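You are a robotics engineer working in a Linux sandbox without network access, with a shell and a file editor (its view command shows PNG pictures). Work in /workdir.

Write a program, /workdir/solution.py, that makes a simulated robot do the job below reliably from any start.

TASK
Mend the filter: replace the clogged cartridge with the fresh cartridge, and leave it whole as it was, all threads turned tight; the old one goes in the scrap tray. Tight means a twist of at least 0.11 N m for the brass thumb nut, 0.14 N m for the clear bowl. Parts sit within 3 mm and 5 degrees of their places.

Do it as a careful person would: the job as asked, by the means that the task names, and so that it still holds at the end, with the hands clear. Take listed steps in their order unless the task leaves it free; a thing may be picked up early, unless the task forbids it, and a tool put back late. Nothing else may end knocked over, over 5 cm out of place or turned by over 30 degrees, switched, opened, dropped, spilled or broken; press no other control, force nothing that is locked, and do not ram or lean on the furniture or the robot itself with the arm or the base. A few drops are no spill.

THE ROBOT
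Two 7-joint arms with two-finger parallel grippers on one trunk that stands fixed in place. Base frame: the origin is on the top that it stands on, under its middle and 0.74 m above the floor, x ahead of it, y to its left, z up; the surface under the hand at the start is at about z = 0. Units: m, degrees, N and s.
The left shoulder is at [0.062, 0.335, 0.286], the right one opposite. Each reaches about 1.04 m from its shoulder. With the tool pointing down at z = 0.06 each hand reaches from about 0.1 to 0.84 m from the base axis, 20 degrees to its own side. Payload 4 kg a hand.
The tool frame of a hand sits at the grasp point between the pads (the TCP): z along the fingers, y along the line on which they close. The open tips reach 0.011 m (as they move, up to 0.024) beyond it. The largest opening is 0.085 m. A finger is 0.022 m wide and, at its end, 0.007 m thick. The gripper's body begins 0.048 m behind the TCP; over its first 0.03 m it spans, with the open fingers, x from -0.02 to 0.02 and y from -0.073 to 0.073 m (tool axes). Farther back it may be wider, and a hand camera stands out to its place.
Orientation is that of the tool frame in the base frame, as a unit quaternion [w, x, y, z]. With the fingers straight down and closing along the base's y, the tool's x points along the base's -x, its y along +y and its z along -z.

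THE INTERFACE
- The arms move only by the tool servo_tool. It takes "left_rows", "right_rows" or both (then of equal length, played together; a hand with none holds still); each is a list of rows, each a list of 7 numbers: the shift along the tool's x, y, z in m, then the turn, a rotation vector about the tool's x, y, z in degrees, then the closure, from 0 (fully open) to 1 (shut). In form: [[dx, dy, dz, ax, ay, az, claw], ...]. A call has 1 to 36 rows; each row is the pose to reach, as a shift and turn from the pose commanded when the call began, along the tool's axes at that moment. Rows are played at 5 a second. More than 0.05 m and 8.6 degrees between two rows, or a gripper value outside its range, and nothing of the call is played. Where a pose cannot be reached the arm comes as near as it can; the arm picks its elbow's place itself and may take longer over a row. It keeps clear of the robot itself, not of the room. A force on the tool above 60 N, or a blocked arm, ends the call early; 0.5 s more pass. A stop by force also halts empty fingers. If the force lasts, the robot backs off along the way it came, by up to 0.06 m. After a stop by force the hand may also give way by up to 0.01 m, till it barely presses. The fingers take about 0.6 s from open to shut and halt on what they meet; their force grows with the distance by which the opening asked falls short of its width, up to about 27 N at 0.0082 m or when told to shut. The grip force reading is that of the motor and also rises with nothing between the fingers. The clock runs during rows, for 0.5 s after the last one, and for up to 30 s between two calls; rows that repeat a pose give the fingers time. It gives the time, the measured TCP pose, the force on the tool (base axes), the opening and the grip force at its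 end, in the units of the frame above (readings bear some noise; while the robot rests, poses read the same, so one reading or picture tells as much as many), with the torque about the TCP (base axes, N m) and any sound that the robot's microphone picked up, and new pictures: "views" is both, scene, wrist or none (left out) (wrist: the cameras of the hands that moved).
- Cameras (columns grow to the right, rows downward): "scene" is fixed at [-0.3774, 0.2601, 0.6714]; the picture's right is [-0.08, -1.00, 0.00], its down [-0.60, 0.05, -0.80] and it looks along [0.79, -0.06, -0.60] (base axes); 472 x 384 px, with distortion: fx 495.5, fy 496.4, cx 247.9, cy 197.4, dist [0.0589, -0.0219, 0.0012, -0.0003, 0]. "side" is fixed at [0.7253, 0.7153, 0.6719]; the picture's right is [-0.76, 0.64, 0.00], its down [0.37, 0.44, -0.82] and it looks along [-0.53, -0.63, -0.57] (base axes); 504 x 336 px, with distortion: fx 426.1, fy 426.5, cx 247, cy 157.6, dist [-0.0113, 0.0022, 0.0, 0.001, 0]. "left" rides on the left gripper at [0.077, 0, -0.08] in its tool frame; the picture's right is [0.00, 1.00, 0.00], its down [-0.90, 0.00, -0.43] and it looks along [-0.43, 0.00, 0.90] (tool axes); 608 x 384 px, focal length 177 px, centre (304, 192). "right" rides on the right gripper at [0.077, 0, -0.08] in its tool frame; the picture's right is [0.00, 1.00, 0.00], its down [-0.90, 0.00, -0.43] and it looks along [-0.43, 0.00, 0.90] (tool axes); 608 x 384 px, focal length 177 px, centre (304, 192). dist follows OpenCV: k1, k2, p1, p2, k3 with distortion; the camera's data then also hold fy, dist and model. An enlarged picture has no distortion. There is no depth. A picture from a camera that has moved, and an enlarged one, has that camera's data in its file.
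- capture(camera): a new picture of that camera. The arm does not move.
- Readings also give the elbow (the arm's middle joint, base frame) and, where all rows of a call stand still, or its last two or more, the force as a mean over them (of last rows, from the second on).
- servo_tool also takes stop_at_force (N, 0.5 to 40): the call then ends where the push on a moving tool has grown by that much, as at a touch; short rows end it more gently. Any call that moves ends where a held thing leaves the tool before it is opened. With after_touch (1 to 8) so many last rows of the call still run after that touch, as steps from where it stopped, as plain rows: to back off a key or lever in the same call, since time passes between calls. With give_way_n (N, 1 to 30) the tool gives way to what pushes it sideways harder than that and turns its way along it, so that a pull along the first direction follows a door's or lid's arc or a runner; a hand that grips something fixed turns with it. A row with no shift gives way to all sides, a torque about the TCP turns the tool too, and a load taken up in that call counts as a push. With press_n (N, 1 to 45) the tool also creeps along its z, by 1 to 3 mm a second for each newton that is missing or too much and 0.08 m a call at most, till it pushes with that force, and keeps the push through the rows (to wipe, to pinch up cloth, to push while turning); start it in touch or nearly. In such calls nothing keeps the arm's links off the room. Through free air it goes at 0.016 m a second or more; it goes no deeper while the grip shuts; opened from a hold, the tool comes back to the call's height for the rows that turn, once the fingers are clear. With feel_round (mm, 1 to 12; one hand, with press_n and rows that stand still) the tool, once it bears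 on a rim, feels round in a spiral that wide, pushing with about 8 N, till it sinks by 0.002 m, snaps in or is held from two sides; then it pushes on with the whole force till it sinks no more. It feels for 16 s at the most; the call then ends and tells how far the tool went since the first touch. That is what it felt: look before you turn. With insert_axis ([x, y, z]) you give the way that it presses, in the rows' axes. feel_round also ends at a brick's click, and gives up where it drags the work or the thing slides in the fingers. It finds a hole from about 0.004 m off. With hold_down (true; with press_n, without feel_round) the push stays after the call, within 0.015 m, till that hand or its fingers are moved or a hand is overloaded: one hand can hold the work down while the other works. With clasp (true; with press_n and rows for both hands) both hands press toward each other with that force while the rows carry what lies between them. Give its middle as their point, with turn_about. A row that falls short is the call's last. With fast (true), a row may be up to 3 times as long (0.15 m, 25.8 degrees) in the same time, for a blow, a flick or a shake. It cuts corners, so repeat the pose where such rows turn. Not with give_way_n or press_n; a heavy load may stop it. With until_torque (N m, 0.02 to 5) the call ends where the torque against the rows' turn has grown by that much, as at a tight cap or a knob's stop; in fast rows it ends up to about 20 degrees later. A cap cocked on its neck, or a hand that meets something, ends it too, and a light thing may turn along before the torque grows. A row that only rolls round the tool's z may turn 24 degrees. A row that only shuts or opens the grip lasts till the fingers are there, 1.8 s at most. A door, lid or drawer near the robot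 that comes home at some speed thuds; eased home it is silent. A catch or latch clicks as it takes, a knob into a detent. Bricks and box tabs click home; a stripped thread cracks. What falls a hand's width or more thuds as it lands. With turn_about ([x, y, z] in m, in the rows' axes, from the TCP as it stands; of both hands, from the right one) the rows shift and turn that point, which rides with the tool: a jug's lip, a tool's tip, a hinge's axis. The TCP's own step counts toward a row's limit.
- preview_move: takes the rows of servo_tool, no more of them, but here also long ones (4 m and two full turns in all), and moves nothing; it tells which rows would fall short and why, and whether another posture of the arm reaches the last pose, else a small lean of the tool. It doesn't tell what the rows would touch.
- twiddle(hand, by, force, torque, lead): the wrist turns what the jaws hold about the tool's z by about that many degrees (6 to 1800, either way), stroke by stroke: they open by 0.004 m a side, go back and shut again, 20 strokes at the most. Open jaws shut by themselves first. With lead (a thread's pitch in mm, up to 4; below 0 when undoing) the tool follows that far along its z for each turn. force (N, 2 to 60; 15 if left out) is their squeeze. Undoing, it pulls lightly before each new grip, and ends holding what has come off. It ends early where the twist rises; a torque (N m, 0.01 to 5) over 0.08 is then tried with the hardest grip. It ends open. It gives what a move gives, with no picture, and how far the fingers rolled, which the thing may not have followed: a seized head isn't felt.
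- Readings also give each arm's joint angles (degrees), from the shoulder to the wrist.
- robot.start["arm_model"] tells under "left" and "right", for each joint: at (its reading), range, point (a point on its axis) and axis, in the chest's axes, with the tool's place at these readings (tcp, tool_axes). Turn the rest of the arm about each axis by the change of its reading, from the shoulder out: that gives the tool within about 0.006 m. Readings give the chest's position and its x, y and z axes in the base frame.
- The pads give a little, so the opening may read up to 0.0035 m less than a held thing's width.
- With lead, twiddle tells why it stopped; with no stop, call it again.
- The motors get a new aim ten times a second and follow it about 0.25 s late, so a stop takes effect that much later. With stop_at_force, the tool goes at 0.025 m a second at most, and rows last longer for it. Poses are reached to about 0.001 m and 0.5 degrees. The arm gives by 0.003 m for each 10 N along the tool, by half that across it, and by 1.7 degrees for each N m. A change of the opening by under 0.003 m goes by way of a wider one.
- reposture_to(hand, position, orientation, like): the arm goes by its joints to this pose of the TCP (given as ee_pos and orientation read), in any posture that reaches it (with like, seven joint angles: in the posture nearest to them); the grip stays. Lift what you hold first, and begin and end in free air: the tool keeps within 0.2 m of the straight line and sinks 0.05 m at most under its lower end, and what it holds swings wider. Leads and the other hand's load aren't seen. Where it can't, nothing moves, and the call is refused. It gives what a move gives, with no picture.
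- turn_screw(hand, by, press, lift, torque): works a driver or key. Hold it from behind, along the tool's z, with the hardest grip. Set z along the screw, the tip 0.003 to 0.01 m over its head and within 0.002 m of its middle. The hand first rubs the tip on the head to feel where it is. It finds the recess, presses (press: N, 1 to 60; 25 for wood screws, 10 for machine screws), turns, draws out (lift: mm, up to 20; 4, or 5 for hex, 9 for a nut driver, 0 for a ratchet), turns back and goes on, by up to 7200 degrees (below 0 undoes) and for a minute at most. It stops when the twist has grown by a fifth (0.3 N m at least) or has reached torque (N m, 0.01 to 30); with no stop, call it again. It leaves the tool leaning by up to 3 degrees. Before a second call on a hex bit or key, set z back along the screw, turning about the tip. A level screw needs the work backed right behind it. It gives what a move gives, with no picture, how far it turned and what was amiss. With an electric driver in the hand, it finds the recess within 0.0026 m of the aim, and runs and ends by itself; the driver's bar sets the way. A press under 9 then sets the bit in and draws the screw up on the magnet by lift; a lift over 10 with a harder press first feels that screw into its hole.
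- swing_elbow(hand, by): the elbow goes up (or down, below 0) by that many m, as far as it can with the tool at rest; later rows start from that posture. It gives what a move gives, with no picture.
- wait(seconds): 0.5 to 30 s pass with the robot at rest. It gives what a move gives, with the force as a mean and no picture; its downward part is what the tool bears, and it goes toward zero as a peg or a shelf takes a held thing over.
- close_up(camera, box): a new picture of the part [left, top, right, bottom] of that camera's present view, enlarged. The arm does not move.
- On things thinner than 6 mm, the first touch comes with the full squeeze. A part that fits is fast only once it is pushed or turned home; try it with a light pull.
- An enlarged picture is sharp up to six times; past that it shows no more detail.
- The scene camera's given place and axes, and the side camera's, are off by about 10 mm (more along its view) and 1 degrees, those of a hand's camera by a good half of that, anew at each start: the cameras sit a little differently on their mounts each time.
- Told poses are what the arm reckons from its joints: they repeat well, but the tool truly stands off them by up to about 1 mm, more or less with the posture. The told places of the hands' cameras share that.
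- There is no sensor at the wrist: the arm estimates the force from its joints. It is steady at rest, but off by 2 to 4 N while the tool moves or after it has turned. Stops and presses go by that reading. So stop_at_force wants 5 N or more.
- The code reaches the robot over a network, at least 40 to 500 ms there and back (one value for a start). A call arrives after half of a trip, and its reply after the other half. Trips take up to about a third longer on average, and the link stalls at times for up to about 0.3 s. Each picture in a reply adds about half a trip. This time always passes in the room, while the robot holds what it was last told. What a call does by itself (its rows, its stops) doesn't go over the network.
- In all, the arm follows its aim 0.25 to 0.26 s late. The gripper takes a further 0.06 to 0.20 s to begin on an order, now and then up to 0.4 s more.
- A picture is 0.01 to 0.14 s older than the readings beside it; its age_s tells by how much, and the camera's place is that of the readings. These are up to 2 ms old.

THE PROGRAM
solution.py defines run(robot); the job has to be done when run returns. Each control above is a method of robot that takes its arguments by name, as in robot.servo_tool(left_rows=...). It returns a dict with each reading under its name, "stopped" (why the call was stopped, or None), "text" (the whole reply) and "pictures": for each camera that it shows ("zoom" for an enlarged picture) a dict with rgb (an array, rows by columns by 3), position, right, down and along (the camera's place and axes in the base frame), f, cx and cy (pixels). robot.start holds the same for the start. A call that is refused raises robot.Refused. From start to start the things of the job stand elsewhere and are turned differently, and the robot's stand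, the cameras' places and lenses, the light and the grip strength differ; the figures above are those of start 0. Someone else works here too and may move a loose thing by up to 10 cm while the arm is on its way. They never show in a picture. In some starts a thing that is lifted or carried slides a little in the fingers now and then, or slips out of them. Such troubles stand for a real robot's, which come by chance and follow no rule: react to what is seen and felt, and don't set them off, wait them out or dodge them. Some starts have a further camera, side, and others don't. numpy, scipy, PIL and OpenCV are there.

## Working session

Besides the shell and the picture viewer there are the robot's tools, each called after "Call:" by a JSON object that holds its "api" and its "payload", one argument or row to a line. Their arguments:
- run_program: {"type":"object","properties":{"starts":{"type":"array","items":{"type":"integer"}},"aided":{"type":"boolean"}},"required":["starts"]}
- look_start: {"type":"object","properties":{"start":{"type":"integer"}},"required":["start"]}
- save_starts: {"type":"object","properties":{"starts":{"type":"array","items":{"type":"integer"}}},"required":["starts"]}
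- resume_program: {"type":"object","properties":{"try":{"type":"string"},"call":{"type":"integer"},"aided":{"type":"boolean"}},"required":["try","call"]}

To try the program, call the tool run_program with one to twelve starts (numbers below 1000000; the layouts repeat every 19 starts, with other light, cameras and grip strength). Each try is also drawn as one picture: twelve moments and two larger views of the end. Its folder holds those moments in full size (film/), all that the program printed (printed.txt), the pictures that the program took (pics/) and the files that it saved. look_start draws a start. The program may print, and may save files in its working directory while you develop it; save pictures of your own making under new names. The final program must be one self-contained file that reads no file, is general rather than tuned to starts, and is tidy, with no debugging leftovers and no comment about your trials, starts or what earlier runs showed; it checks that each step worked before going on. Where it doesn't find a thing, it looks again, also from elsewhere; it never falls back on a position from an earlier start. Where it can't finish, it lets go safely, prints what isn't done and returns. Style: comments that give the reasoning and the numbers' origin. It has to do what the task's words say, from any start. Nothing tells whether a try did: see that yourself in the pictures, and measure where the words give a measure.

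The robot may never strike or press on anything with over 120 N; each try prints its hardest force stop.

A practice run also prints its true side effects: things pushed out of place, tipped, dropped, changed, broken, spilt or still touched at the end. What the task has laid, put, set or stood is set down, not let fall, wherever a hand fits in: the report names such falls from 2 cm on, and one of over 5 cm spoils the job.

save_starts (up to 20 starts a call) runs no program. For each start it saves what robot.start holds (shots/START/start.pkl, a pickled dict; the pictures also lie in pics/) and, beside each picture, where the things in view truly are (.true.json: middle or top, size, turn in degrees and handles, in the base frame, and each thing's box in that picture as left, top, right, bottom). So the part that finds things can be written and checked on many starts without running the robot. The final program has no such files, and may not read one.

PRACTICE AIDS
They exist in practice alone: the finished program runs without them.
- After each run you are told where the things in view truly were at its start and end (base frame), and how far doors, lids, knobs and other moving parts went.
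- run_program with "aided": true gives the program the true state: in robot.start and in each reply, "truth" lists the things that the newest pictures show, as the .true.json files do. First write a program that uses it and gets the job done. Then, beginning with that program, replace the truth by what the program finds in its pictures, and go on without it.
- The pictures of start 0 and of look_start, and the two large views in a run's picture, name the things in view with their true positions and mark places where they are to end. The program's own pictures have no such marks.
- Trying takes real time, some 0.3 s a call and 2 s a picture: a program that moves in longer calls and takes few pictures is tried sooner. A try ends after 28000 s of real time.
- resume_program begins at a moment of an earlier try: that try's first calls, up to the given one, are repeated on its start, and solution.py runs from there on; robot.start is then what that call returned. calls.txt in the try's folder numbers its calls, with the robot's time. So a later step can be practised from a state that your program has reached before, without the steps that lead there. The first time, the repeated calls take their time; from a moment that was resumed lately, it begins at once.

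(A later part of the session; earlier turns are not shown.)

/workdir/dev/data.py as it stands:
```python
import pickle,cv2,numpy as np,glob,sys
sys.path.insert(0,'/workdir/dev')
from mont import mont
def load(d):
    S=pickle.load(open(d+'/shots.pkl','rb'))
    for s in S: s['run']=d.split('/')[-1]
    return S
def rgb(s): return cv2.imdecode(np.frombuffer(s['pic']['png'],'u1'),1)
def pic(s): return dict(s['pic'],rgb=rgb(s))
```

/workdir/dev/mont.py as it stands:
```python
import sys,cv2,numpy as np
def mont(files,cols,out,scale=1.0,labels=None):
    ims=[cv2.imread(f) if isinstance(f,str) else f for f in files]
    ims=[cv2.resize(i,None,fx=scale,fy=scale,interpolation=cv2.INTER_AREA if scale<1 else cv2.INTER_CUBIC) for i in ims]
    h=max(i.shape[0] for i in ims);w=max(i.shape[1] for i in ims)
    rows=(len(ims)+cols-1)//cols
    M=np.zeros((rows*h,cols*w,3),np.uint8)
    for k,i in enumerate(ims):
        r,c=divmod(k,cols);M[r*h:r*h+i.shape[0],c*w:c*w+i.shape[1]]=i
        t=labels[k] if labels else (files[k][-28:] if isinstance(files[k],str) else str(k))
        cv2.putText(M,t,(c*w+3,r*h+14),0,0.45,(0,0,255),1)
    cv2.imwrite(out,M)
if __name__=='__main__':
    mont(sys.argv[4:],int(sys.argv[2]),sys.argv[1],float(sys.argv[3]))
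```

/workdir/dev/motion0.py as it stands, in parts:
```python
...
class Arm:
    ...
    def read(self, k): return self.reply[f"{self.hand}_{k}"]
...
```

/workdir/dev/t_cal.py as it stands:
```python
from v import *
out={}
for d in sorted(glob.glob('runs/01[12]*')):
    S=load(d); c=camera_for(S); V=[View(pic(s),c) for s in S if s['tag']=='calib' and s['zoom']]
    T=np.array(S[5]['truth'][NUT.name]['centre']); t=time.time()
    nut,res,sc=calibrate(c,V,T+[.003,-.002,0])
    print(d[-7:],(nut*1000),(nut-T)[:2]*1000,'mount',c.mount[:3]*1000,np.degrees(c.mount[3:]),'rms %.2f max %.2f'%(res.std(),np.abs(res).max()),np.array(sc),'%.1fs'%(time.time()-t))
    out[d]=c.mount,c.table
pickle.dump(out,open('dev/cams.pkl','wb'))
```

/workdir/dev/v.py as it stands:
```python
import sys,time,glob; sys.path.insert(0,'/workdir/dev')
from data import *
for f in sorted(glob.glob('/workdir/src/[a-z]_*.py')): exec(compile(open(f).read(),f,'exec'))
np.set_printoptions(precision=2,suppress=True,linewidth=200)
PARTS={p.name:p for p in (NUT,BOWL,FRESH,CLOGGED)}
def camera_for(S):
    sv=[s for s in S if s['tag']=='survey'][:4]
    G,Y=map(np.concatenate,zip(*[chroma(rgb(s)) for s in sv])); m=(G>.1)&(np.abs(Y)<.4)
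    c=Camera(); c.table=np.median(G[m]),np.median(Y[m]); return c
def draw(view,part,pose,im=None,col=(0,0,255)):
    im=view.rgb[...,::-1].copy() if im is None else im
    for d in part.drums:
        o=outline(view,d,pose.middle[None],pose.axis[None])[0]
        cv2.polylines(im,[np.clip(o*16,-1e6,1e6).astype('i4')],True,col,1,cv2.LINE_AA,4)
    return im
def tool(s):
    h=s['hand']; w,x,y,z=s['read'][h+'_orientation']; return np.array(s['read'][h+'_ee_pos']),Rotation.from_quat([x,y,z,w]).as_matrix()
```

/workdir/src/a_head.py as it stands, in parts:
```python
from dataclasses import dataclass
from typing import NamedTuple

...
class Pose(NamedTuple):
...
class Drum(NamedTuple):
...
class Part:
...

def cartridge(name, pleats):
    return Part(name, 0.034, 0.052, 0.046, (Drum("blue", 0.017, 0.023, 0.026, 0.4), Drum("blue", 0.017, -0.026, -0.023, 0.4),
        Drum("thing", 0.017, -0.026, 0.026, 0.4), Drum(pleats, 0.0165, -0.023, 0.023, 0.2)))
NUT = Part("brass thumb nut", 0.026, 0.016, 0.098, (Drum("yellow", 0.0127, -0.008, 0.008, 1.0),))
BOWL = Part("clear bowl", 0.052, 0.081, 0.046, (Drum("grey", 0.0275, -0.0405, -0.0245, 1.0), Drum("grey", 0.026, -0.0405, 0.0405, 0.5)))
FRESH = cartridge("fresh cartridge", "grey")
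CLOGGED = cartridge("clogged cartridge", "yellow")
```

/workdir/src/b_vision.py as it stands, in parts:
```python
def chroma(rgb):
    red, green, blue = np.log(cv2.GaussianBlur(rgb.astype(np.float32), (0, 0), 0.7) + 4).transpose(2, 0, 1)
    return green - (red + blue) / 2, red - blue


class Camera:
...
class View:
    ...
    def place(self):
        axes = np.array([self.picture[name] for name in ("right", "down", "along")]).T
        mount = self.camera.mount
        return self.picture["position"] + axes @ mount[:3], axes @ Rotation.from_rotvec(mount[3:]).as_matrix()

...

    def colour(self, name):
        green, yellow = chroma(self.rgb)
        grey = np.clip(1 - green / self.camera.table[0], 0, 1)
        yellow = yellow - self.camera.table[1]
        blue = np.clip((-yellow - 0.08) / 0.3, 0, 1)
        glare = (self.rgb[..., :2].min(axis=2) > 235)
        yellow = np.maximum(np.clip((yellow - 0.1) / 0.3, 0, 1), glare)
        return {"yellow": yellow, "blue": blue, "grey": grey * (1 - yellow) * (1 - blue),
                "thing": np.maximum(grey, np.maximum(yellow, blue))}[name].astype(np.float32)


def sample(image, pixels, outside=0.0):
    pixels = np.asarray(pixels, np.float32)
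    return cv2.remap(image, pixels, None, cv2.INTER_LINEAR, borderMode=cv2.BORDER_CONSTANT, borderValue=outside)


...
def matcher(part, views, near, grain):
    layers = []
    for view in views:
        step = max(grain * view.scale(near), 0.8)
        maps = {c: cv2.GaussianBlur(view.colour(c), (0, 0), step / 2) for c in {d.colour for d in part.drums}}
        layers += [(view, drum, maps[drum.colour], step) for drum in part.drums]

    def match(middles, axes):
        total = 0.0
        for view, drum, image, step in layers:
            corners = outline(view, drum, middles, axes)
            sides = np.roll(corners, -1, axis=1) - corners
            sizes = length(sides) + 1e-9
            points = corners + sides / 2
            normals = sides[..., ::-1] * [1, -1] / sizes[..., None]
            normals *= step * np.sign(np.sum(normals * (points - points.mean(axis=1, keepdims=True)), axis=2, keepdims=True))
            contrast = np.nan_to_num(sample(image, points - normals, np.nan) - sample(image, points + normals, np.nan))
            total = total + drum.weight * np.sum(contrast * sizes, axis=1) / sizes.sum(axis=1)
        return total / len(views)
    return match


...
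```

```bash
cd /workdir && cat > dev/t_dim.py <<'E'
from v import *
cams=pickle.load(open('dev/cams.pkl','rb')); ims=[]; lab=[]
for d in ['runs/012_start1','runs/012_start15']:
    S=load(d); c=Camera(); c.mount,c.table=cams[d]
    for s in S:
        t=s['tag'].split(':')
        if s['zoom'] and s['tag'] in('hand:brass thumb nut:low','hand:fresh cartridge:gripped','hand:clear bowl:carried','hand:clogged cartridge:lifted'):
            P=PARTS[t[1]]; v=View(pic(s),c); p,A=tool(s); g={NUT:.018,BOWL:.0215}.get(P,.024)
            T=np.array(s['truth'][t[1]]['centre']); g=(T-p)@A[:,2]
            ims.append(draw(v,P,Pose(p+A[:,2]*g,-A[:,2]))[:,112:496]); lab.append(s['tag'])
mont(ims,4,'pics/m.png',1.25,lab)
E
python3 dev/t_dim.py
```

```text
(no output)
```

View /workdir/pics/m.png

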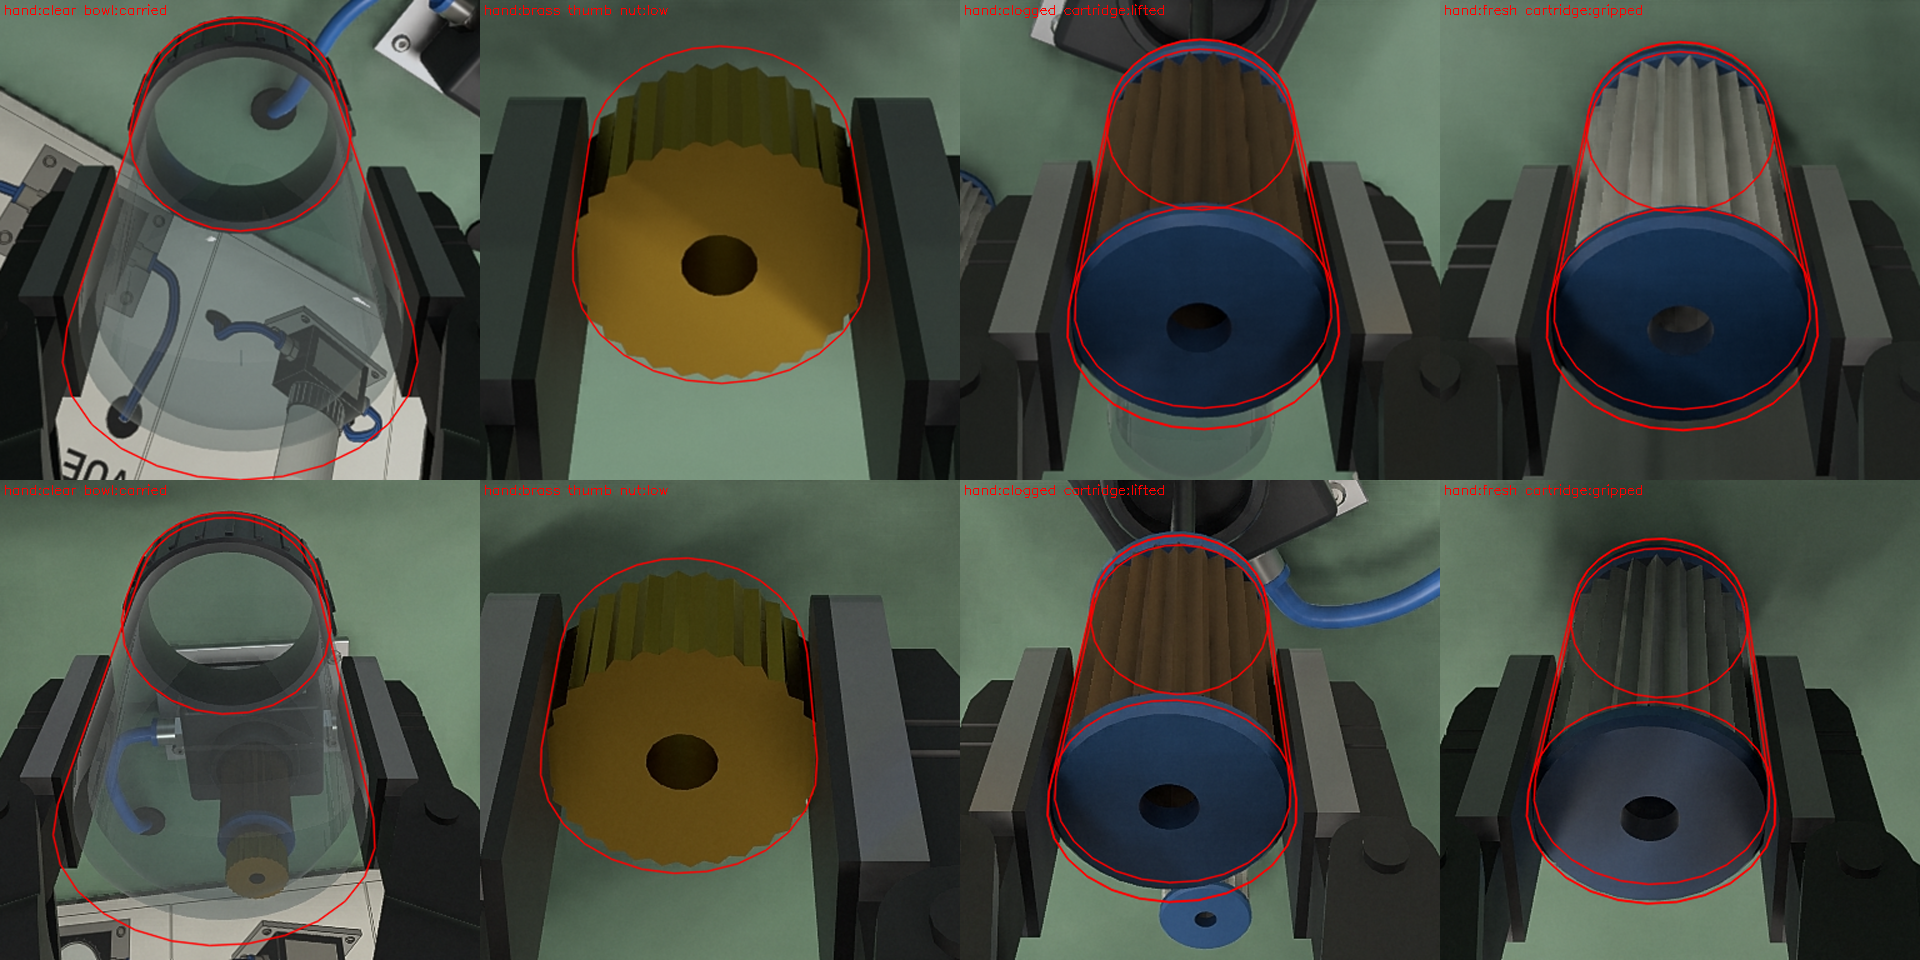

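```bash
cd /workdir && cat > dev/t_lost.py <<'E'
from v import *
cams=pickle.load(open('dev/cams.pkl','rb')); ims=[]; lab=[]
for d in sorted(cams):
    S=load(d)
    for s in S:
        if s['zoom'] and s['tag'].startswith('lost'):
            ims.append(cv2.resize(rgb(s)[112:272,224:384,::-1],None,fx=3,fy=3,interpolation=cv2.INTER_CUBIC)); lab.append(d[-7:]+s['tag'])
mont(ims[:8],4,'pics/m.png',1,lab)
E
python3 dev/t_lost.py
```

```text
(no output)
```

View /workdir/pics/m.png

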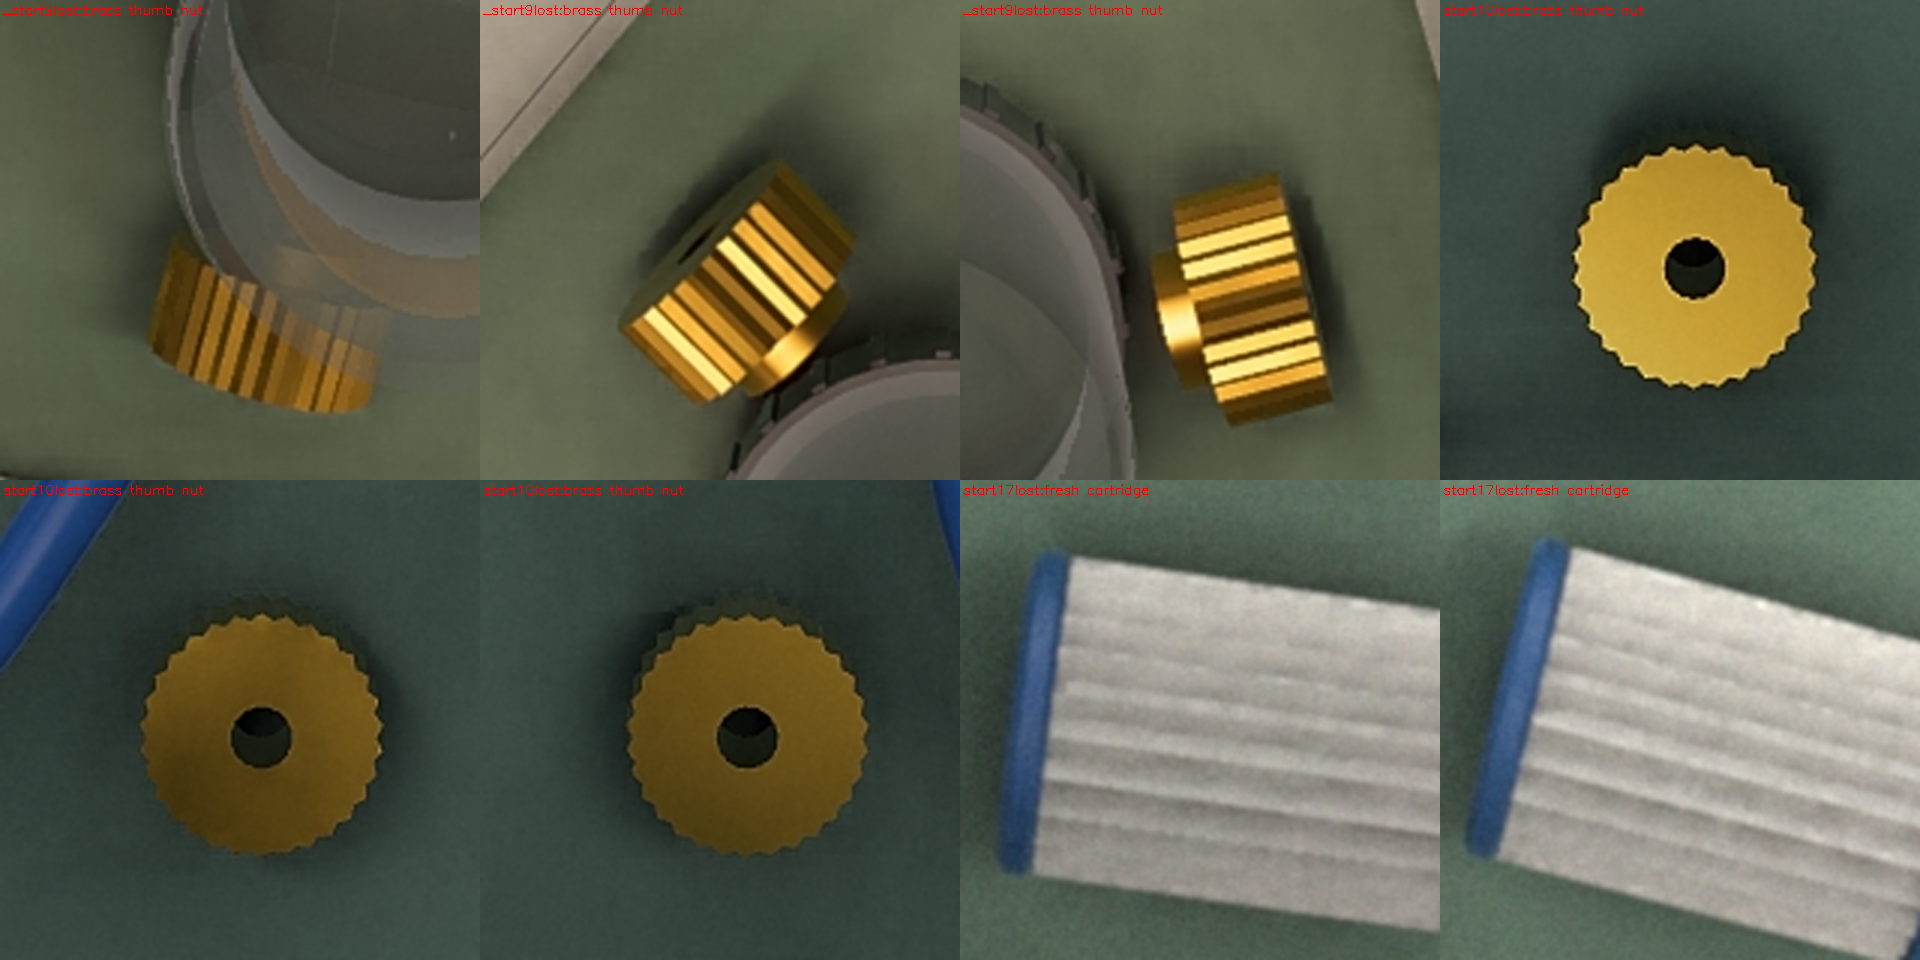

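```bash
cd /workdir; python3 dev/mont.py pics/m.png 3 1.3 start0/pics/000_side.png start0/pics/000_scene.png runs/012_start1/film/04_96s.png runs/012_start13/film/04*.png runs/012_start7/film/04*.png runs/012_start15/film/04*.png; python3 -c "
import cv2; print(cv2.imread('runs/012_start1/film/04_96s.png').shape)"
```

```text
(400, 640, 3)
```

View /workdir/pics/m.png

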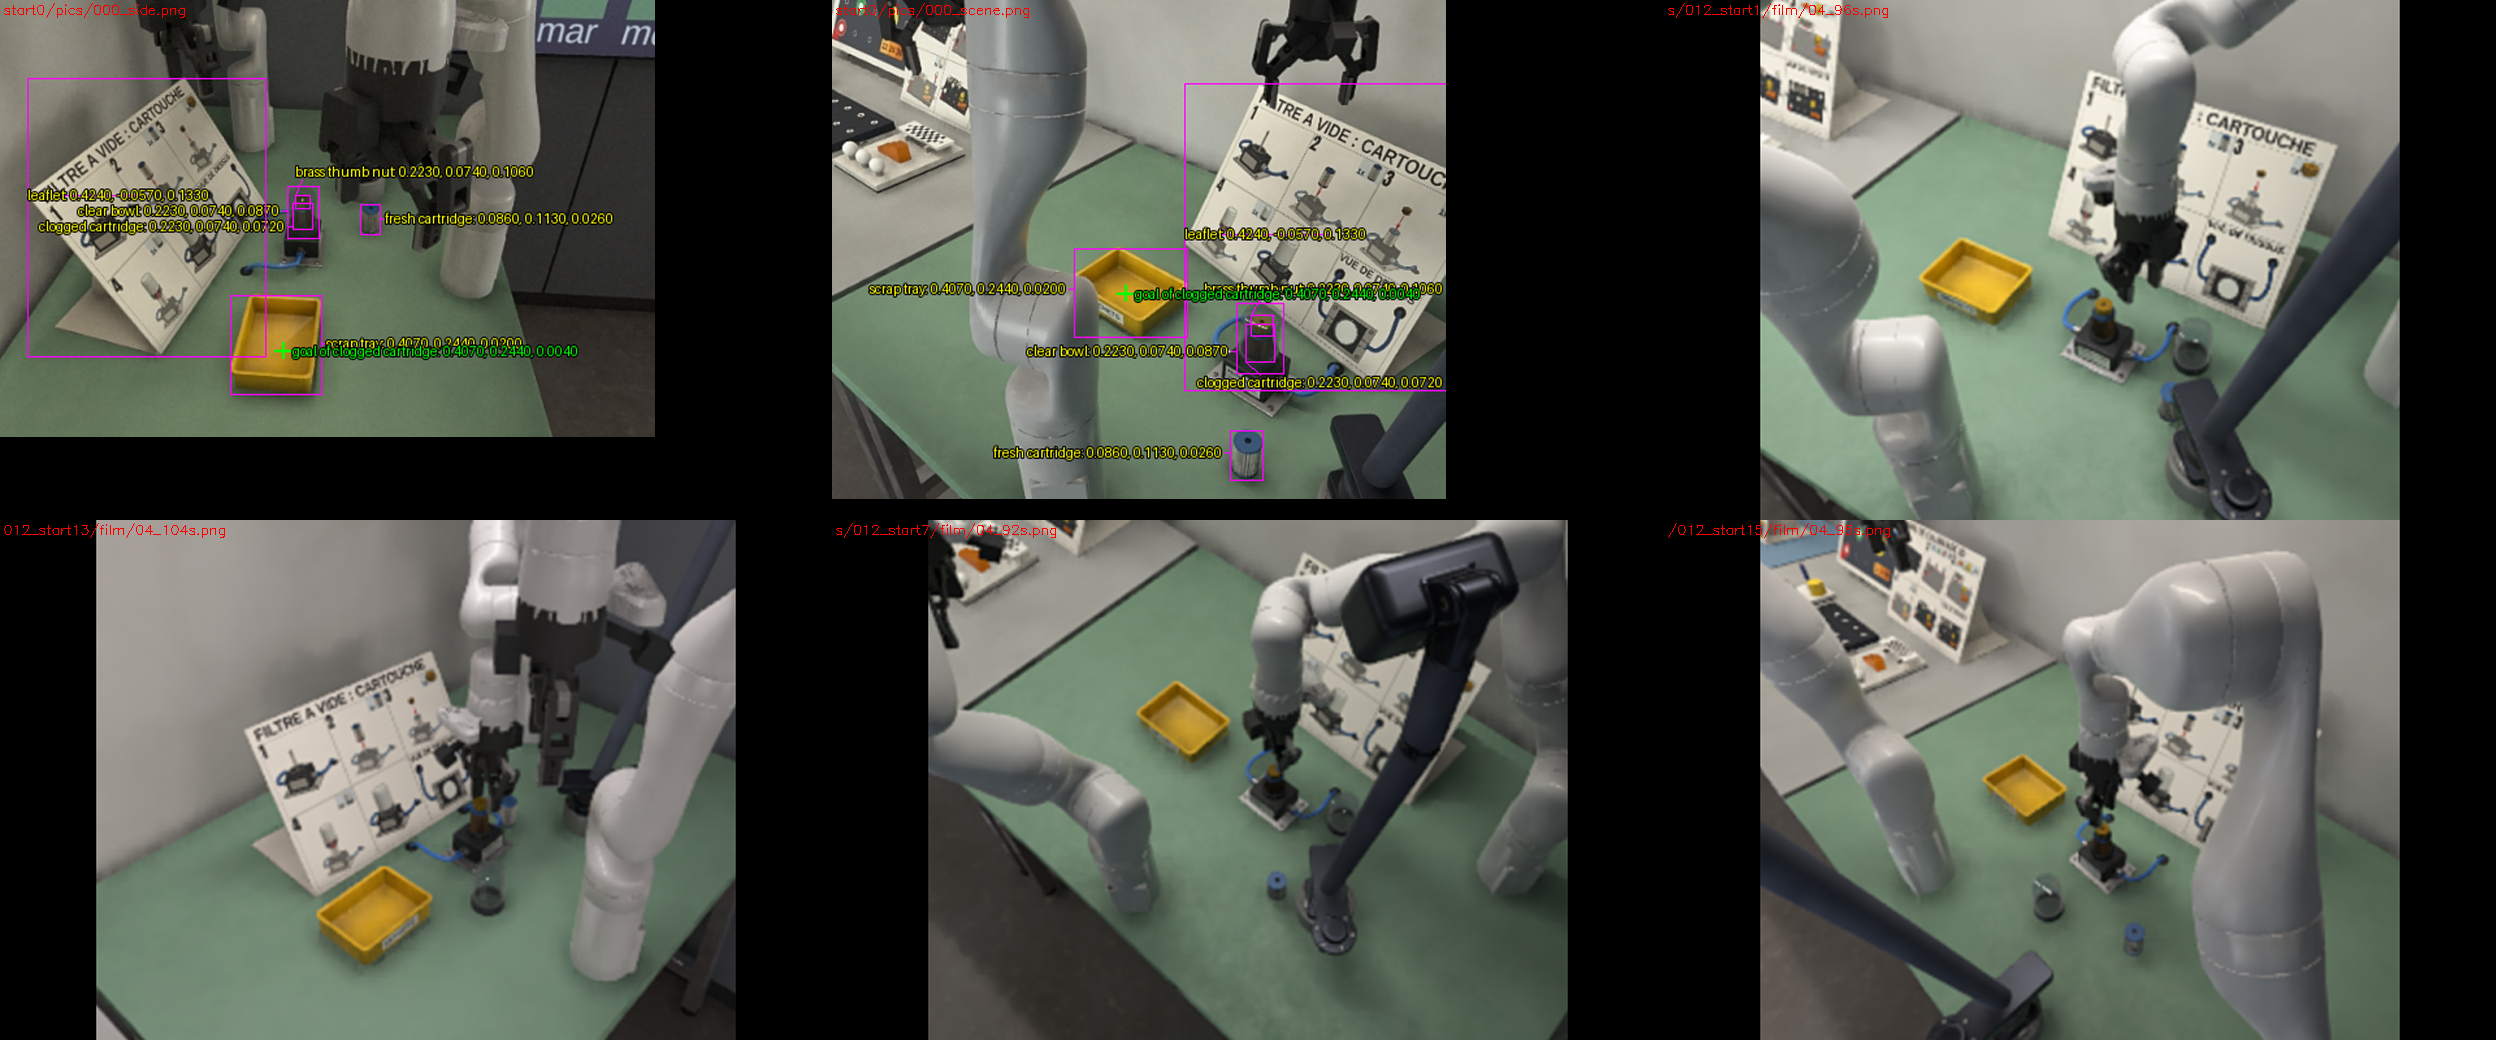

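```bash
cd /workdir && python3 - <<'E'
import re
s=open('src/a_head.py').read()
s=s[:s.index('def cartridge')]+'''def cartridge(name, pleats):
    return Part(name, 0.034, 0.052, 0.046, (Drum("blue", 0.0167, 0.023, 0.026, 0.4), Drum("blue", 0.0167, -0.026, -0.023, 0.4),
        Drum("thing", 0.0169, -0.026, 0.026, 0.4), Drum(pleats, 0.0163, -0.023, 0.023, 0.2)))
NUT = Part("brass thumb nut", 0.026, 0.016, 0.098, (Drum("yellow", 0.0125, -0.004, 0.008, 0.7), Drum("yellow", 0.007, -0.008, -0.004, 0.3),
    Drum("yellow", 0.0125, 0.008, 0.008, 0.4), Drum("yellow", 0.0125, -0.004, -0.004, 0.4)))
BOWL = Part("clear bowl", 0.052, 0.081, 0.046, (Drum("grey", 0.0279, -0.0405, -0.0255, 1.2), Drum("grey", 0.026, -0.0405, 0.034, 0.6)))
FRESH = cartridge("fresh cartridge", "grey")
CLOGGED = cartridge("clogged cartridge", "yellow")
'''
open('src/a_head.py','w').write(s)
s=open('src/b_vision.py').read()
s=s.replace('''            total = total + drum.weight * np.sum(''','''            shows = drum.high > drum.low or np.sum((view.place()[0] - middles) * axes, axis=1) / drum.high > 1
            total = total + shows * drum.weight * np.sum(''')
open('src/b_vision.py','w').write(s)
E
python3 dev/t_cal.py; python3 dev/t_fit.py | grep -v -E "felt|started|free|down"
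```

```text
_start5 [305.86 110.35 106.  ] [0.86 0.35] mount [-1.57  0.13 -7.01] [-0.12 -0.23  0.23] rms 0.13 max 0.32 [0.62 0.59 0.58 0.67 0.54 0.6  0.61 0.72] 2.5s
_start9 [205.24 -89.96 106.  ] [0.24 0.04] mount [ -0.78  -3.7  -10.56] [ 0.13 -0.16  0.01] rms 0.14 max 0.32 [0.55 0.66 0.66 0.53 0.67 0.6  0.55 0.71] 2.5s
_start1 [222.65  73.55 106.  ] [-0.35 -0.45] mount [-0.52  1.52  2.44] [ 0.31  0.27 -0.11] rms 0.11 max 0.24 [0.57 0.77 0.75 0.62 0.77 0.62 0.47 0.73] 2.5s
start10 [305.58 110.64 106.  ] [0.58 0.64] mount [-2.75  1.97  1.83] [0.29 0.23 0.19] rms 0.18 max 0.43 [0.59 0.65 0.67 0.71 0.61 0.68 0.69 0.73] 2.5s
start12 [223.65  74.05 106.  ] [0.65 0.05] mount [  9.52   3.97 -12.29] [0.31 0.33 0.  ] rms 0.20 max 0.46 [0.57 0.62 0.57 0.6  0.65 0.52 0.61 0.54] 2.4s
start13 [223.03  73.47 106.  ] [ 0.03 -0.53] mount [-4.89  4.57  3.51] [0.76 0.47 0.08] rms 0.20 max 0.41 [0.57 0.75 0.72 0.61 0.73 0.62 0.62 0.65] 2.5s
start15 [305.11 111.02 106.  ] [0.11 1.02] mount [ 3.91 -2.57 -6.39] [-0.24  0.13 -0.09] rms 0.19 max 0.33 [0.63 0.62 0.59 0.6  0.57 0.57 0.59 0.64] 2.5s
start17 [205.06 -90.39 106.  ] [ 0.06 -0.39] mount [-5.29 -1.53  3.46] [ 0.44 -0.21  0.26] rms 0.11 max 0.27 [0.6  0.75 0.74 0.61 0.78 0.7  0.62 0.76] 2.5s
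_start2 [203.89 109.45 106.  ] [-1.11 -0.55] mount [2.61 0.34 0.76] [ 0.19  0.44 -0.04] rms 0.21 max 0.41 [0.65 0.73 0.67 0.62 0.6  0.6  0.6  0.73] 2.5s
_start3 [222.42  74.71 106.  ] [-0.58  0.71] mount [-1.19  6.26  0.03] [ 0.52 -0.12  0.74] rms 0.12 max 0.21 [0.61 0.74 0.67 0.61 0.74 0.57 0.65 0.66] 2.4s
_start7 [222.24  73.86 106.  ] [-0.76 -0.14] mount [ 2.8  -2.25  6.07] [ 0.41  0.34 -0.48] rms 0.19 max 0.32 [0.58 0.8  0.73 0.7  0.77 0.68 0.61 0.74] 2.5s
_start8 [304.97 108.83 106.  ] [-0.03 -1.17] mount [ 0.64  2.44 -4.23] [-0.11  0.27 -0.2 ] rms 0.13 max 0.28 [0.63 0.61 0.56 0.67 0.6  0.59 0.6  0.72] 2.4s
brass thumb nut fetch              8 mean [-0.36  0.07  0.    0.    0.52] sd [0.57 0.45 0.   0.   0.05] minscore 0.45
brass thumb nut fetch2             8 mean [ 0.04 -0.32  0.    0.    0.54] sd [0.55 0.56 0.   0.   0.1 ] minscore 0.28
brass thumb nut hand carried       9 mean [ 2.99 -0.07 -3.74 12.24  0.69] sd [ 1.3   0.36  2.07 15.68  0.09] minscore 0.61
brass thumb nut hand fixed         12 mean [ 3.51  0.06 -4.2  15.03  0.74] sd [ 1.41  0.44  2.05 15.52  0.08] minscore 0.57
brass thumb nut hand gripped       7 mean [ 5.17 -0.17 -6.58 17.81  0.71] sd [ 1.89  0.3   1.85 15.06  0.09] minscore 0.59
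brass thumb nut hand lifted        19 mean [ 3.35 -0.11 -4.52 16.81  0.75] sd [ 1.68  0.48  2.19 15.33  0.09] minscore 0.59
brass thumb nut hand low           9 mean [ 4.11 -0.2  -5.23 17.83  0.72] sd [ 1.25  0.39  2.01 15.67  0.08] minscore 0.58
brass thumb nut hand over          6 mean [ 2.01 -0.09 -2.65  8.18  0.67] sd [ 1.2   0.37  1.56 12.57  0.08] minscore 0.60
brass thumb nut hand pressed       6 mean [ 4.62  0.06 -5.6  22.7   0.76] sd [ 1.24  0.29  1.47 11.33  0.07] minscore 0.64
brass thumb nut over               12 mean [0.01 0.07 0.   0.   0.75] sd [0.22 0.16 0.   0.   0.04] minscore 0.67
brass thumb nut put                8 mean [-0.17  0.08 -0.    0.    0.55] sd [0.52 0.52 0.   0.   0.09] minscore 0.43
clear bowl fetch                   5 mean [-0.55 -0.05  0.    0.    0.42] sd [0.66 0.68 0.   0.   0.02] minscore 0.40
clear bowl fetch2                  5 mean [-0.52  0.08  0.    0.    0.44] sd [0.42 0.57 0.   0.   0.04] minscore 0.39
clear bowl hand carried            12 mean [ 0.13 -0.12 -2.5   1.71  0.4 ] sd [1.12 0.31 2.39 2.05 0.12] minscore 0.28
clear bowl hand fixed              12 mean [ 0.86  0.23 -3.44  4.68  0.21] sd [2.38 0.95 4.85 6.12 0.03] minscore 0.16
clear bowl hand gripped            5 mean [ 1.04 -0.15 -0.56  2.19  0.51] sd [0.37 0.28 1.59 1.98 0.07] minscore 0.39
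clear bowl hand lifted             17 mean [-0.29 -0.1  -1.    1.26  0.42] sd [1.58 0.45 2.75 2.36 0.07] minscore 0.29
clear bowl hand low                12 mean [-0.01 -0.   -3.03  1.19  0.51] sd [2.7  0.33 4.31 3.45 0.08] minscore 0.38
clear bowl hand over               5 mean [-1.21 -0.19 -2.8  -1.37  0.39] sd [3.41 0.41 2.72 5.42 0.05] minscore 0.30
clear bowl hand pressed            5 mean [-0.1   0.18 -0.86  7.09  0.23] sd [1.84 1.   4.38 1.92 0.04] minscore 0.15
clear bowl over                    12 mean [ 7.31  4.52 -0.02  0.    0.14] sd [ 7.97 15.12  0.05  0.    0.03] minscore 0.07
clear bowl put                     8 mean [-0.55  0.    0.    0.    0.41] sd [0.84 0.44 0.   0.   0.03] minscore 0.37
clogged cartridge hand carried     9 mean [-0.9  -0.09  1.62  0.66  0.6 ] sd [0.48 0.49 0.7  0.23 0.03] minscore 0.56
clogged cartridge hand fixed       9 mean [ 0.22 -0.24  0.89 -0.35  0.43] sd [0.88 0.4  0.7  1.   0.05] minscore 0.35
clogged cartridge hand lifted      9 mean [ 0.08  0.04  1.28 -0.24  0.63] sd [0.33 0.47 0.79 0.3  0.04] minscore 0.56
clogged cartridge hand low         9 mean [-1.23  0.05  1.82  0.54  0.53] sd [0.37 0.43 0.81 0.38 0.02] minscore 0.48
clogged cartridge over             9 mean [ 0.49 -0.01 -0.    0.    0.53] sd [0.25 0.21 0.   0.   0.03] minscore 0.49
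clogged cartridge put              9 mean [0.19 0.06 0.   0.   0.42] sd [0.31 0.24 0.   0.   0.02] minscore 0.39
fresh cartridge fetch              10 mean [0.39 0.31 0.   0.   0.74] sd [0.35 0.36 0.   0.   0.07] minscore 0.62
fresh cartridge fetch2             9 mean [ 0.34  0.14 -0.    0.    0.74] sd [0.31 0.34 0.   0.   0.06] minscore 0.63
fresh cartridge hand gripped       9 mean [ 0.07  0.03  0.68 -0.11  0.58] sd [0.73 0.37 1.16 0.65 0.09] minscore 0.41
fresh cartridge hand lifted        8 mean [-0.19  0.18  1.14  0.23  0.56] sd [0.42 0.37 0.53 0.26 0.06] minscore 0.44
fresh cartridge hand over          8 mean [-0.35 -0.12  1.58 -0.08  0.53] sd [0.62 0.37 0.6  0.16 0.02] minscore 0.51
fresh cartridge hand pressed       8 mean [ 1.85 -0.12 -0.19 -1.87  0.35] sd [1.84 0.51 1.39 1.84 0.05] minscore 0.28
fresh cartridge over               8 mean [ 0.56 -0.13 -0.    0.    0.48] sd [0.54 0.38 0.   0.   0.02] minscore 0.43
```

```bash
cd /workdir && python3 - <<'E'
s=open('src/a_head.py').read()
s=s[:s.index('NUT = ')]+'''NUT = Part("brass thumb nut", 0.026, 0.016, 0.098, (Drum("yellow", 0.0125, -0.004, 0.008, 0.6), Drum("yellow", 0.007, -0.008, -0.004, 0.2),
    Drum("gold", 0.0125, 0.008, 0.008, 0.3), Drum("gold", 0.0125, -0.004, -0.004, 0.3), Drum("dark", 0.0033, 0.008, 0.008, 0.1), Drum("dark", 0.0033, -0.008, -0.008, 0.1)))
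BOWL = Part("clear bowl", 0.052, 0.081, 0.046, (Drum("grey", 0.0275, -0.0405, -0.0255, 1.0), Drum("dark", 0.0275, -0.0405, -0.0255, 0.6), Drum("grey", 0.026, -0.0255, 0.034, 0.4)))
FRESH = cartridge("fresh cartridge", "grey")
CLOGGED = cartridge("clogged cartridge", "yellow")
'''
open('src/a_head.py','w').write(s)
s=open('src/b_vision.py').read()
a=s.index('    def colour'); b=s.index('def sample')
s=s[:a]+'''    @cached_property
    def colours(self):
        green, warm = chroma(self.rgb)
        green, warm = green - self.camera.table[0], warm - self.camera.table[1]
        glare = self.rgb[..., :2].min(axis=2) > 235
        yellow = np.maximum(ramp(warm, 0.1, 0.4), glare)
        blue = ramp(-warm, 0.08, 0.38)
        grey = ramp(-green, 0, self.camera.table[0])
        maps = {"yellow": yellow, "gold": yellow * np.maximum(ramp(warm / 2 - green, 0.2, 0.45), ramp(self.rgb[..., 0], 170.0, 220.0)),
                "blue": blue, "grey": grey * (1 - yellow) * (1 - blue),
                "thing": np.maximum(grey, np.maximum(yellow, blue)), "dark": -0.7 * np.log(self.rgb.max(axis=2) + 8.0)}
        return {name: image.astype(np.float32) for name, image in maps.items()}


def ramp(x, low, high):
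    return np.clip((x - low) / (high - low), 0, 1)


'''+s[b:]
s=s.replace('view.colour(c)','view.colours[c]')
open('src/b_vision.py','w').write(s)
s=open('src/a_head.py').read().replace('from typing','from functools import cached_property\nfrom typing')
open('src/a_head.py','w').write(s)
E
python3 dev/t_cal.py; python3 dev/t_fit.py | grep -v -E "felt|started|free|down|cartr"
```

```text
_start5 [305.86 110.37 106.  ] [0.86 0.37] mount [-1.46  0.25 -7.53] [-0.13 -0.26  0.17] rms 0.13 max 0.32 [0.56 0.61 0.49 0.47 0.4  0.5  0.49 0.62] 2.9s
_start9 [205.17 -89.97 106.  ] [0.17 0.03] mount [ -0.31  -3.83 -11.07] [ 0.05 -0.31  0.1 ] rms 0.11 max 0.26 [0.46 0.54 0.55 0.49 0.55 0.53 0.48 0.58] 2.0s
_start1 [222.62  73.59 106.  ] [-0.38 -0.41] mount [-0.44  1.36  2.46] [ 0.25  0.23 -0.14] rms 0.11 max 0.23 [0.49 0.58 0.53 0.5  0.59 0.52 0.44 0.65] 2.1s
start10 [305.59 110.59 106.  ] [0.59 0.59] mount [-2.59  2.02  1.79] [0.3  0.18 0.2 ] rms 0.14 max 0.31 [0.49 0.61 0.55 0.51 0.43 0.56 0.55 0.58] 2.1s
start12 [223.61  74.07 106.  ] [0.61 0.07] mount [  9.73   3.96 -13.23] [0.19 0.26 0.19] rms 0.15 max 0.36 [0.48 0.55 0.48 0.5  0.51 0.44 0.54 0.52] 2.1s
start13 [222.98  73.46 106.  ] [-0.02 -0.54] mount [-4.9   4.37  3.48] [0.67 0.48 0.09] rms 0.17 max 0.33 [0.52 0.58 0.52 0.5  0.57 0.54 0.54 0.62] 2.0s
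start15 [305.08 111.06 106.  ] [0.08 1.06] mount [ 3.88 -2.57 -6.86] [-0.28  0.15 -0.16] rms 0.14 max 0.27 [0.54 0.63 0.51 0.46 0.42 0.5  0.48 0.56] 2.3s
start17 [205.06 -90.38 106.  ] [ 0.06 -0.38] mount [-5.29 -1.85  3.49] [ 0.34 -0.22  0.26] rms 0.09 max 0.25 [0.5  0.59 0.56 0.57 0.61 0.57 0.51 0.58] 2.3s
_start2 [203.84 109.44 106.  ] [-1.16 -0.56] mount [2.57 0.26 0.77] [ 0.16  0.45 -0.11] rms 0.17 max 0.34 [0.6  0.64 0.54 0.49 0.44 0.49 0.5  0.6 ] 2.5s
_start3 [222.37  74.73 106.  ] [-0.63  0.73] mount [-1.12  6.03 -0.29] [ 0.41 -0.15  0.78] rms 0.10 max 0.17 [0.54 0.57 0.51 0.49 0.56 0.51 0.57 0.64] 2.2s
_start7 [222.2   73.87 106.  ] [-0.8  -0.13] mount [ 2.79 -2.46  6.07] [ 0.35  0.35 -0.55] rms 0.17 max 0.33 [0.52 0.63 0.52 0.55 0.61 0.57 0.57 0.71] 2.2s
_start8 [304.97 108.83 106.  ] [-0.03 -1.17] mount [ 0.69  2.53 -4.66] [-0.12  0.25 -0.21] rms 0.13 max 0.30 [0.55 0.6  0.5  0.5  0.44 0.49 0.49 0.6 ] 2.1s
brass thumb nut fetch              8 mean [ 0.23  0.08 -0.    0.    0.59] sd [0.45 0.41 0.   0.   0.06] minscore 0.48
brass thumb nut fetch2             8 mean [ 0.34 -0.2   0.    0.    0.61] sd [0.49 0.48 0.   0.   0.15] minscore 0.23
brass thumb nut hand carried       9 mean [ 1.54 -0.   -1.87 -0.61  0.63] sd [0.57 0.27 0.71 0.54 0.09] minscore 0.48
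brass thumb nut hand fixed         12 mean [ 1.7   0.1  -1.69 -0.55  0.75] sd [0.57 0.38 0.69 0.58 0.06] minscore 0.66
brass thumb nut hand gripped       7 mean [ 2.1  -0.04 -2.83 -0.14  0.66] sd [0.53 0.38 0.66 1.15 0.06] minscore 0.54
brass thumb nut hand lifted        19 mean [ 1.3  -0.03 -1.62  0.22  0.68] sd [0.69 0.45 0.79 0.71 0.07] minscore 0.50
brass thumb nut hand low           9 mean [ 1.84 -0.13 -2.07 -0.2   0.69] sd [0.66 0.39 0.53 0.64 0.05] minscore 0.63
brass thumb nut hand over          6 mean [ 1.18 -0.04 -1.54  0.36  0.7 ] sd [0.44 0.25 0.48 0.52 0.04] minscore 0.68
brass thumb nut hand pressed       6 mean [ 1.87  0.11 -2.03  0.03  0.76] sd [0.55 0.22 0.67 0.47 0.03] minscore 0.73
brass thumb nut over               12 mean [0.08 0.06 0.   0.   0.77] sd [0.14 0.17 0.   0.   0.03] minscore 0.71
brass thumb nut put                8 mean [0.35 0.1  0.   0.   0.61] sd [0.61 0.43 0.   0.   0.09] minscore 0.45
clear bowl fetch                   5 mean [ 0.74 -0.08 -0.    0.    0.27] sd [0.95 0.73 0.   0.   0.01] minscore 0.25
clear bowl fetch2                  5 mean [ 1.13  0.09 -0.    0.    0.29] sd [0.35 0.53 0.   0.   0.02] minscore 0.27
clear bowl hand carried            12 mean [ 2.29 -0.14 -3.82  1.73  0.49] sd [1.35 0.25 0.97 2.52 0.09] minscore 0.39
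clear bowl hand fixed              12 mean [  2.98   0.22  -8.43 -10.73   0.19] sd [1.68 0.94 6.49 8.85 0.06] minscore 0.10
clear bowl hand gripped            5 mean [ 2.21 -0.09 -4.12  0.5   0.49] sd [0.88 0.28 1.04 2.06 0.03] minscore 0.43
clear bowl hand lifted             17 mean [ 2.53  0.02 -4.74  0.92  0.45] sd [1.23 0.34 1.88 1.99 0.06] minscore 0.36
clear bowl hand low                12 mean [ 2.15 -0.05 -4.2   1.25  0.51] sd [1.02 0.35 1.1  1.99 0.05] minscore 0.42
clear bowl hand over               5 mean [ 1.3  -0.04 -5.01 -0.82  0.41] sd [0.54 0.47 1.39 1.55 0.04] minscore 0.36
clear bowl hand pressed            5 mean [ 1.47  0.83 -9.26 -7.39  0.22] sd [2.31 1.03 6.05 7.44 0.01] minscore 0.20
clear bowl over                    12 mean [ 9.88  5.01 -0.03  0.    0.13] sd [ 7.34 13.83  0.05  0.    0.03] minscore 0.09
clear bowl put                     8 mean [ 0.83 -0.09 -0.    0.    0.27] sd [0.83 0.56 0.   0.   0.02] minscore 0.24
```

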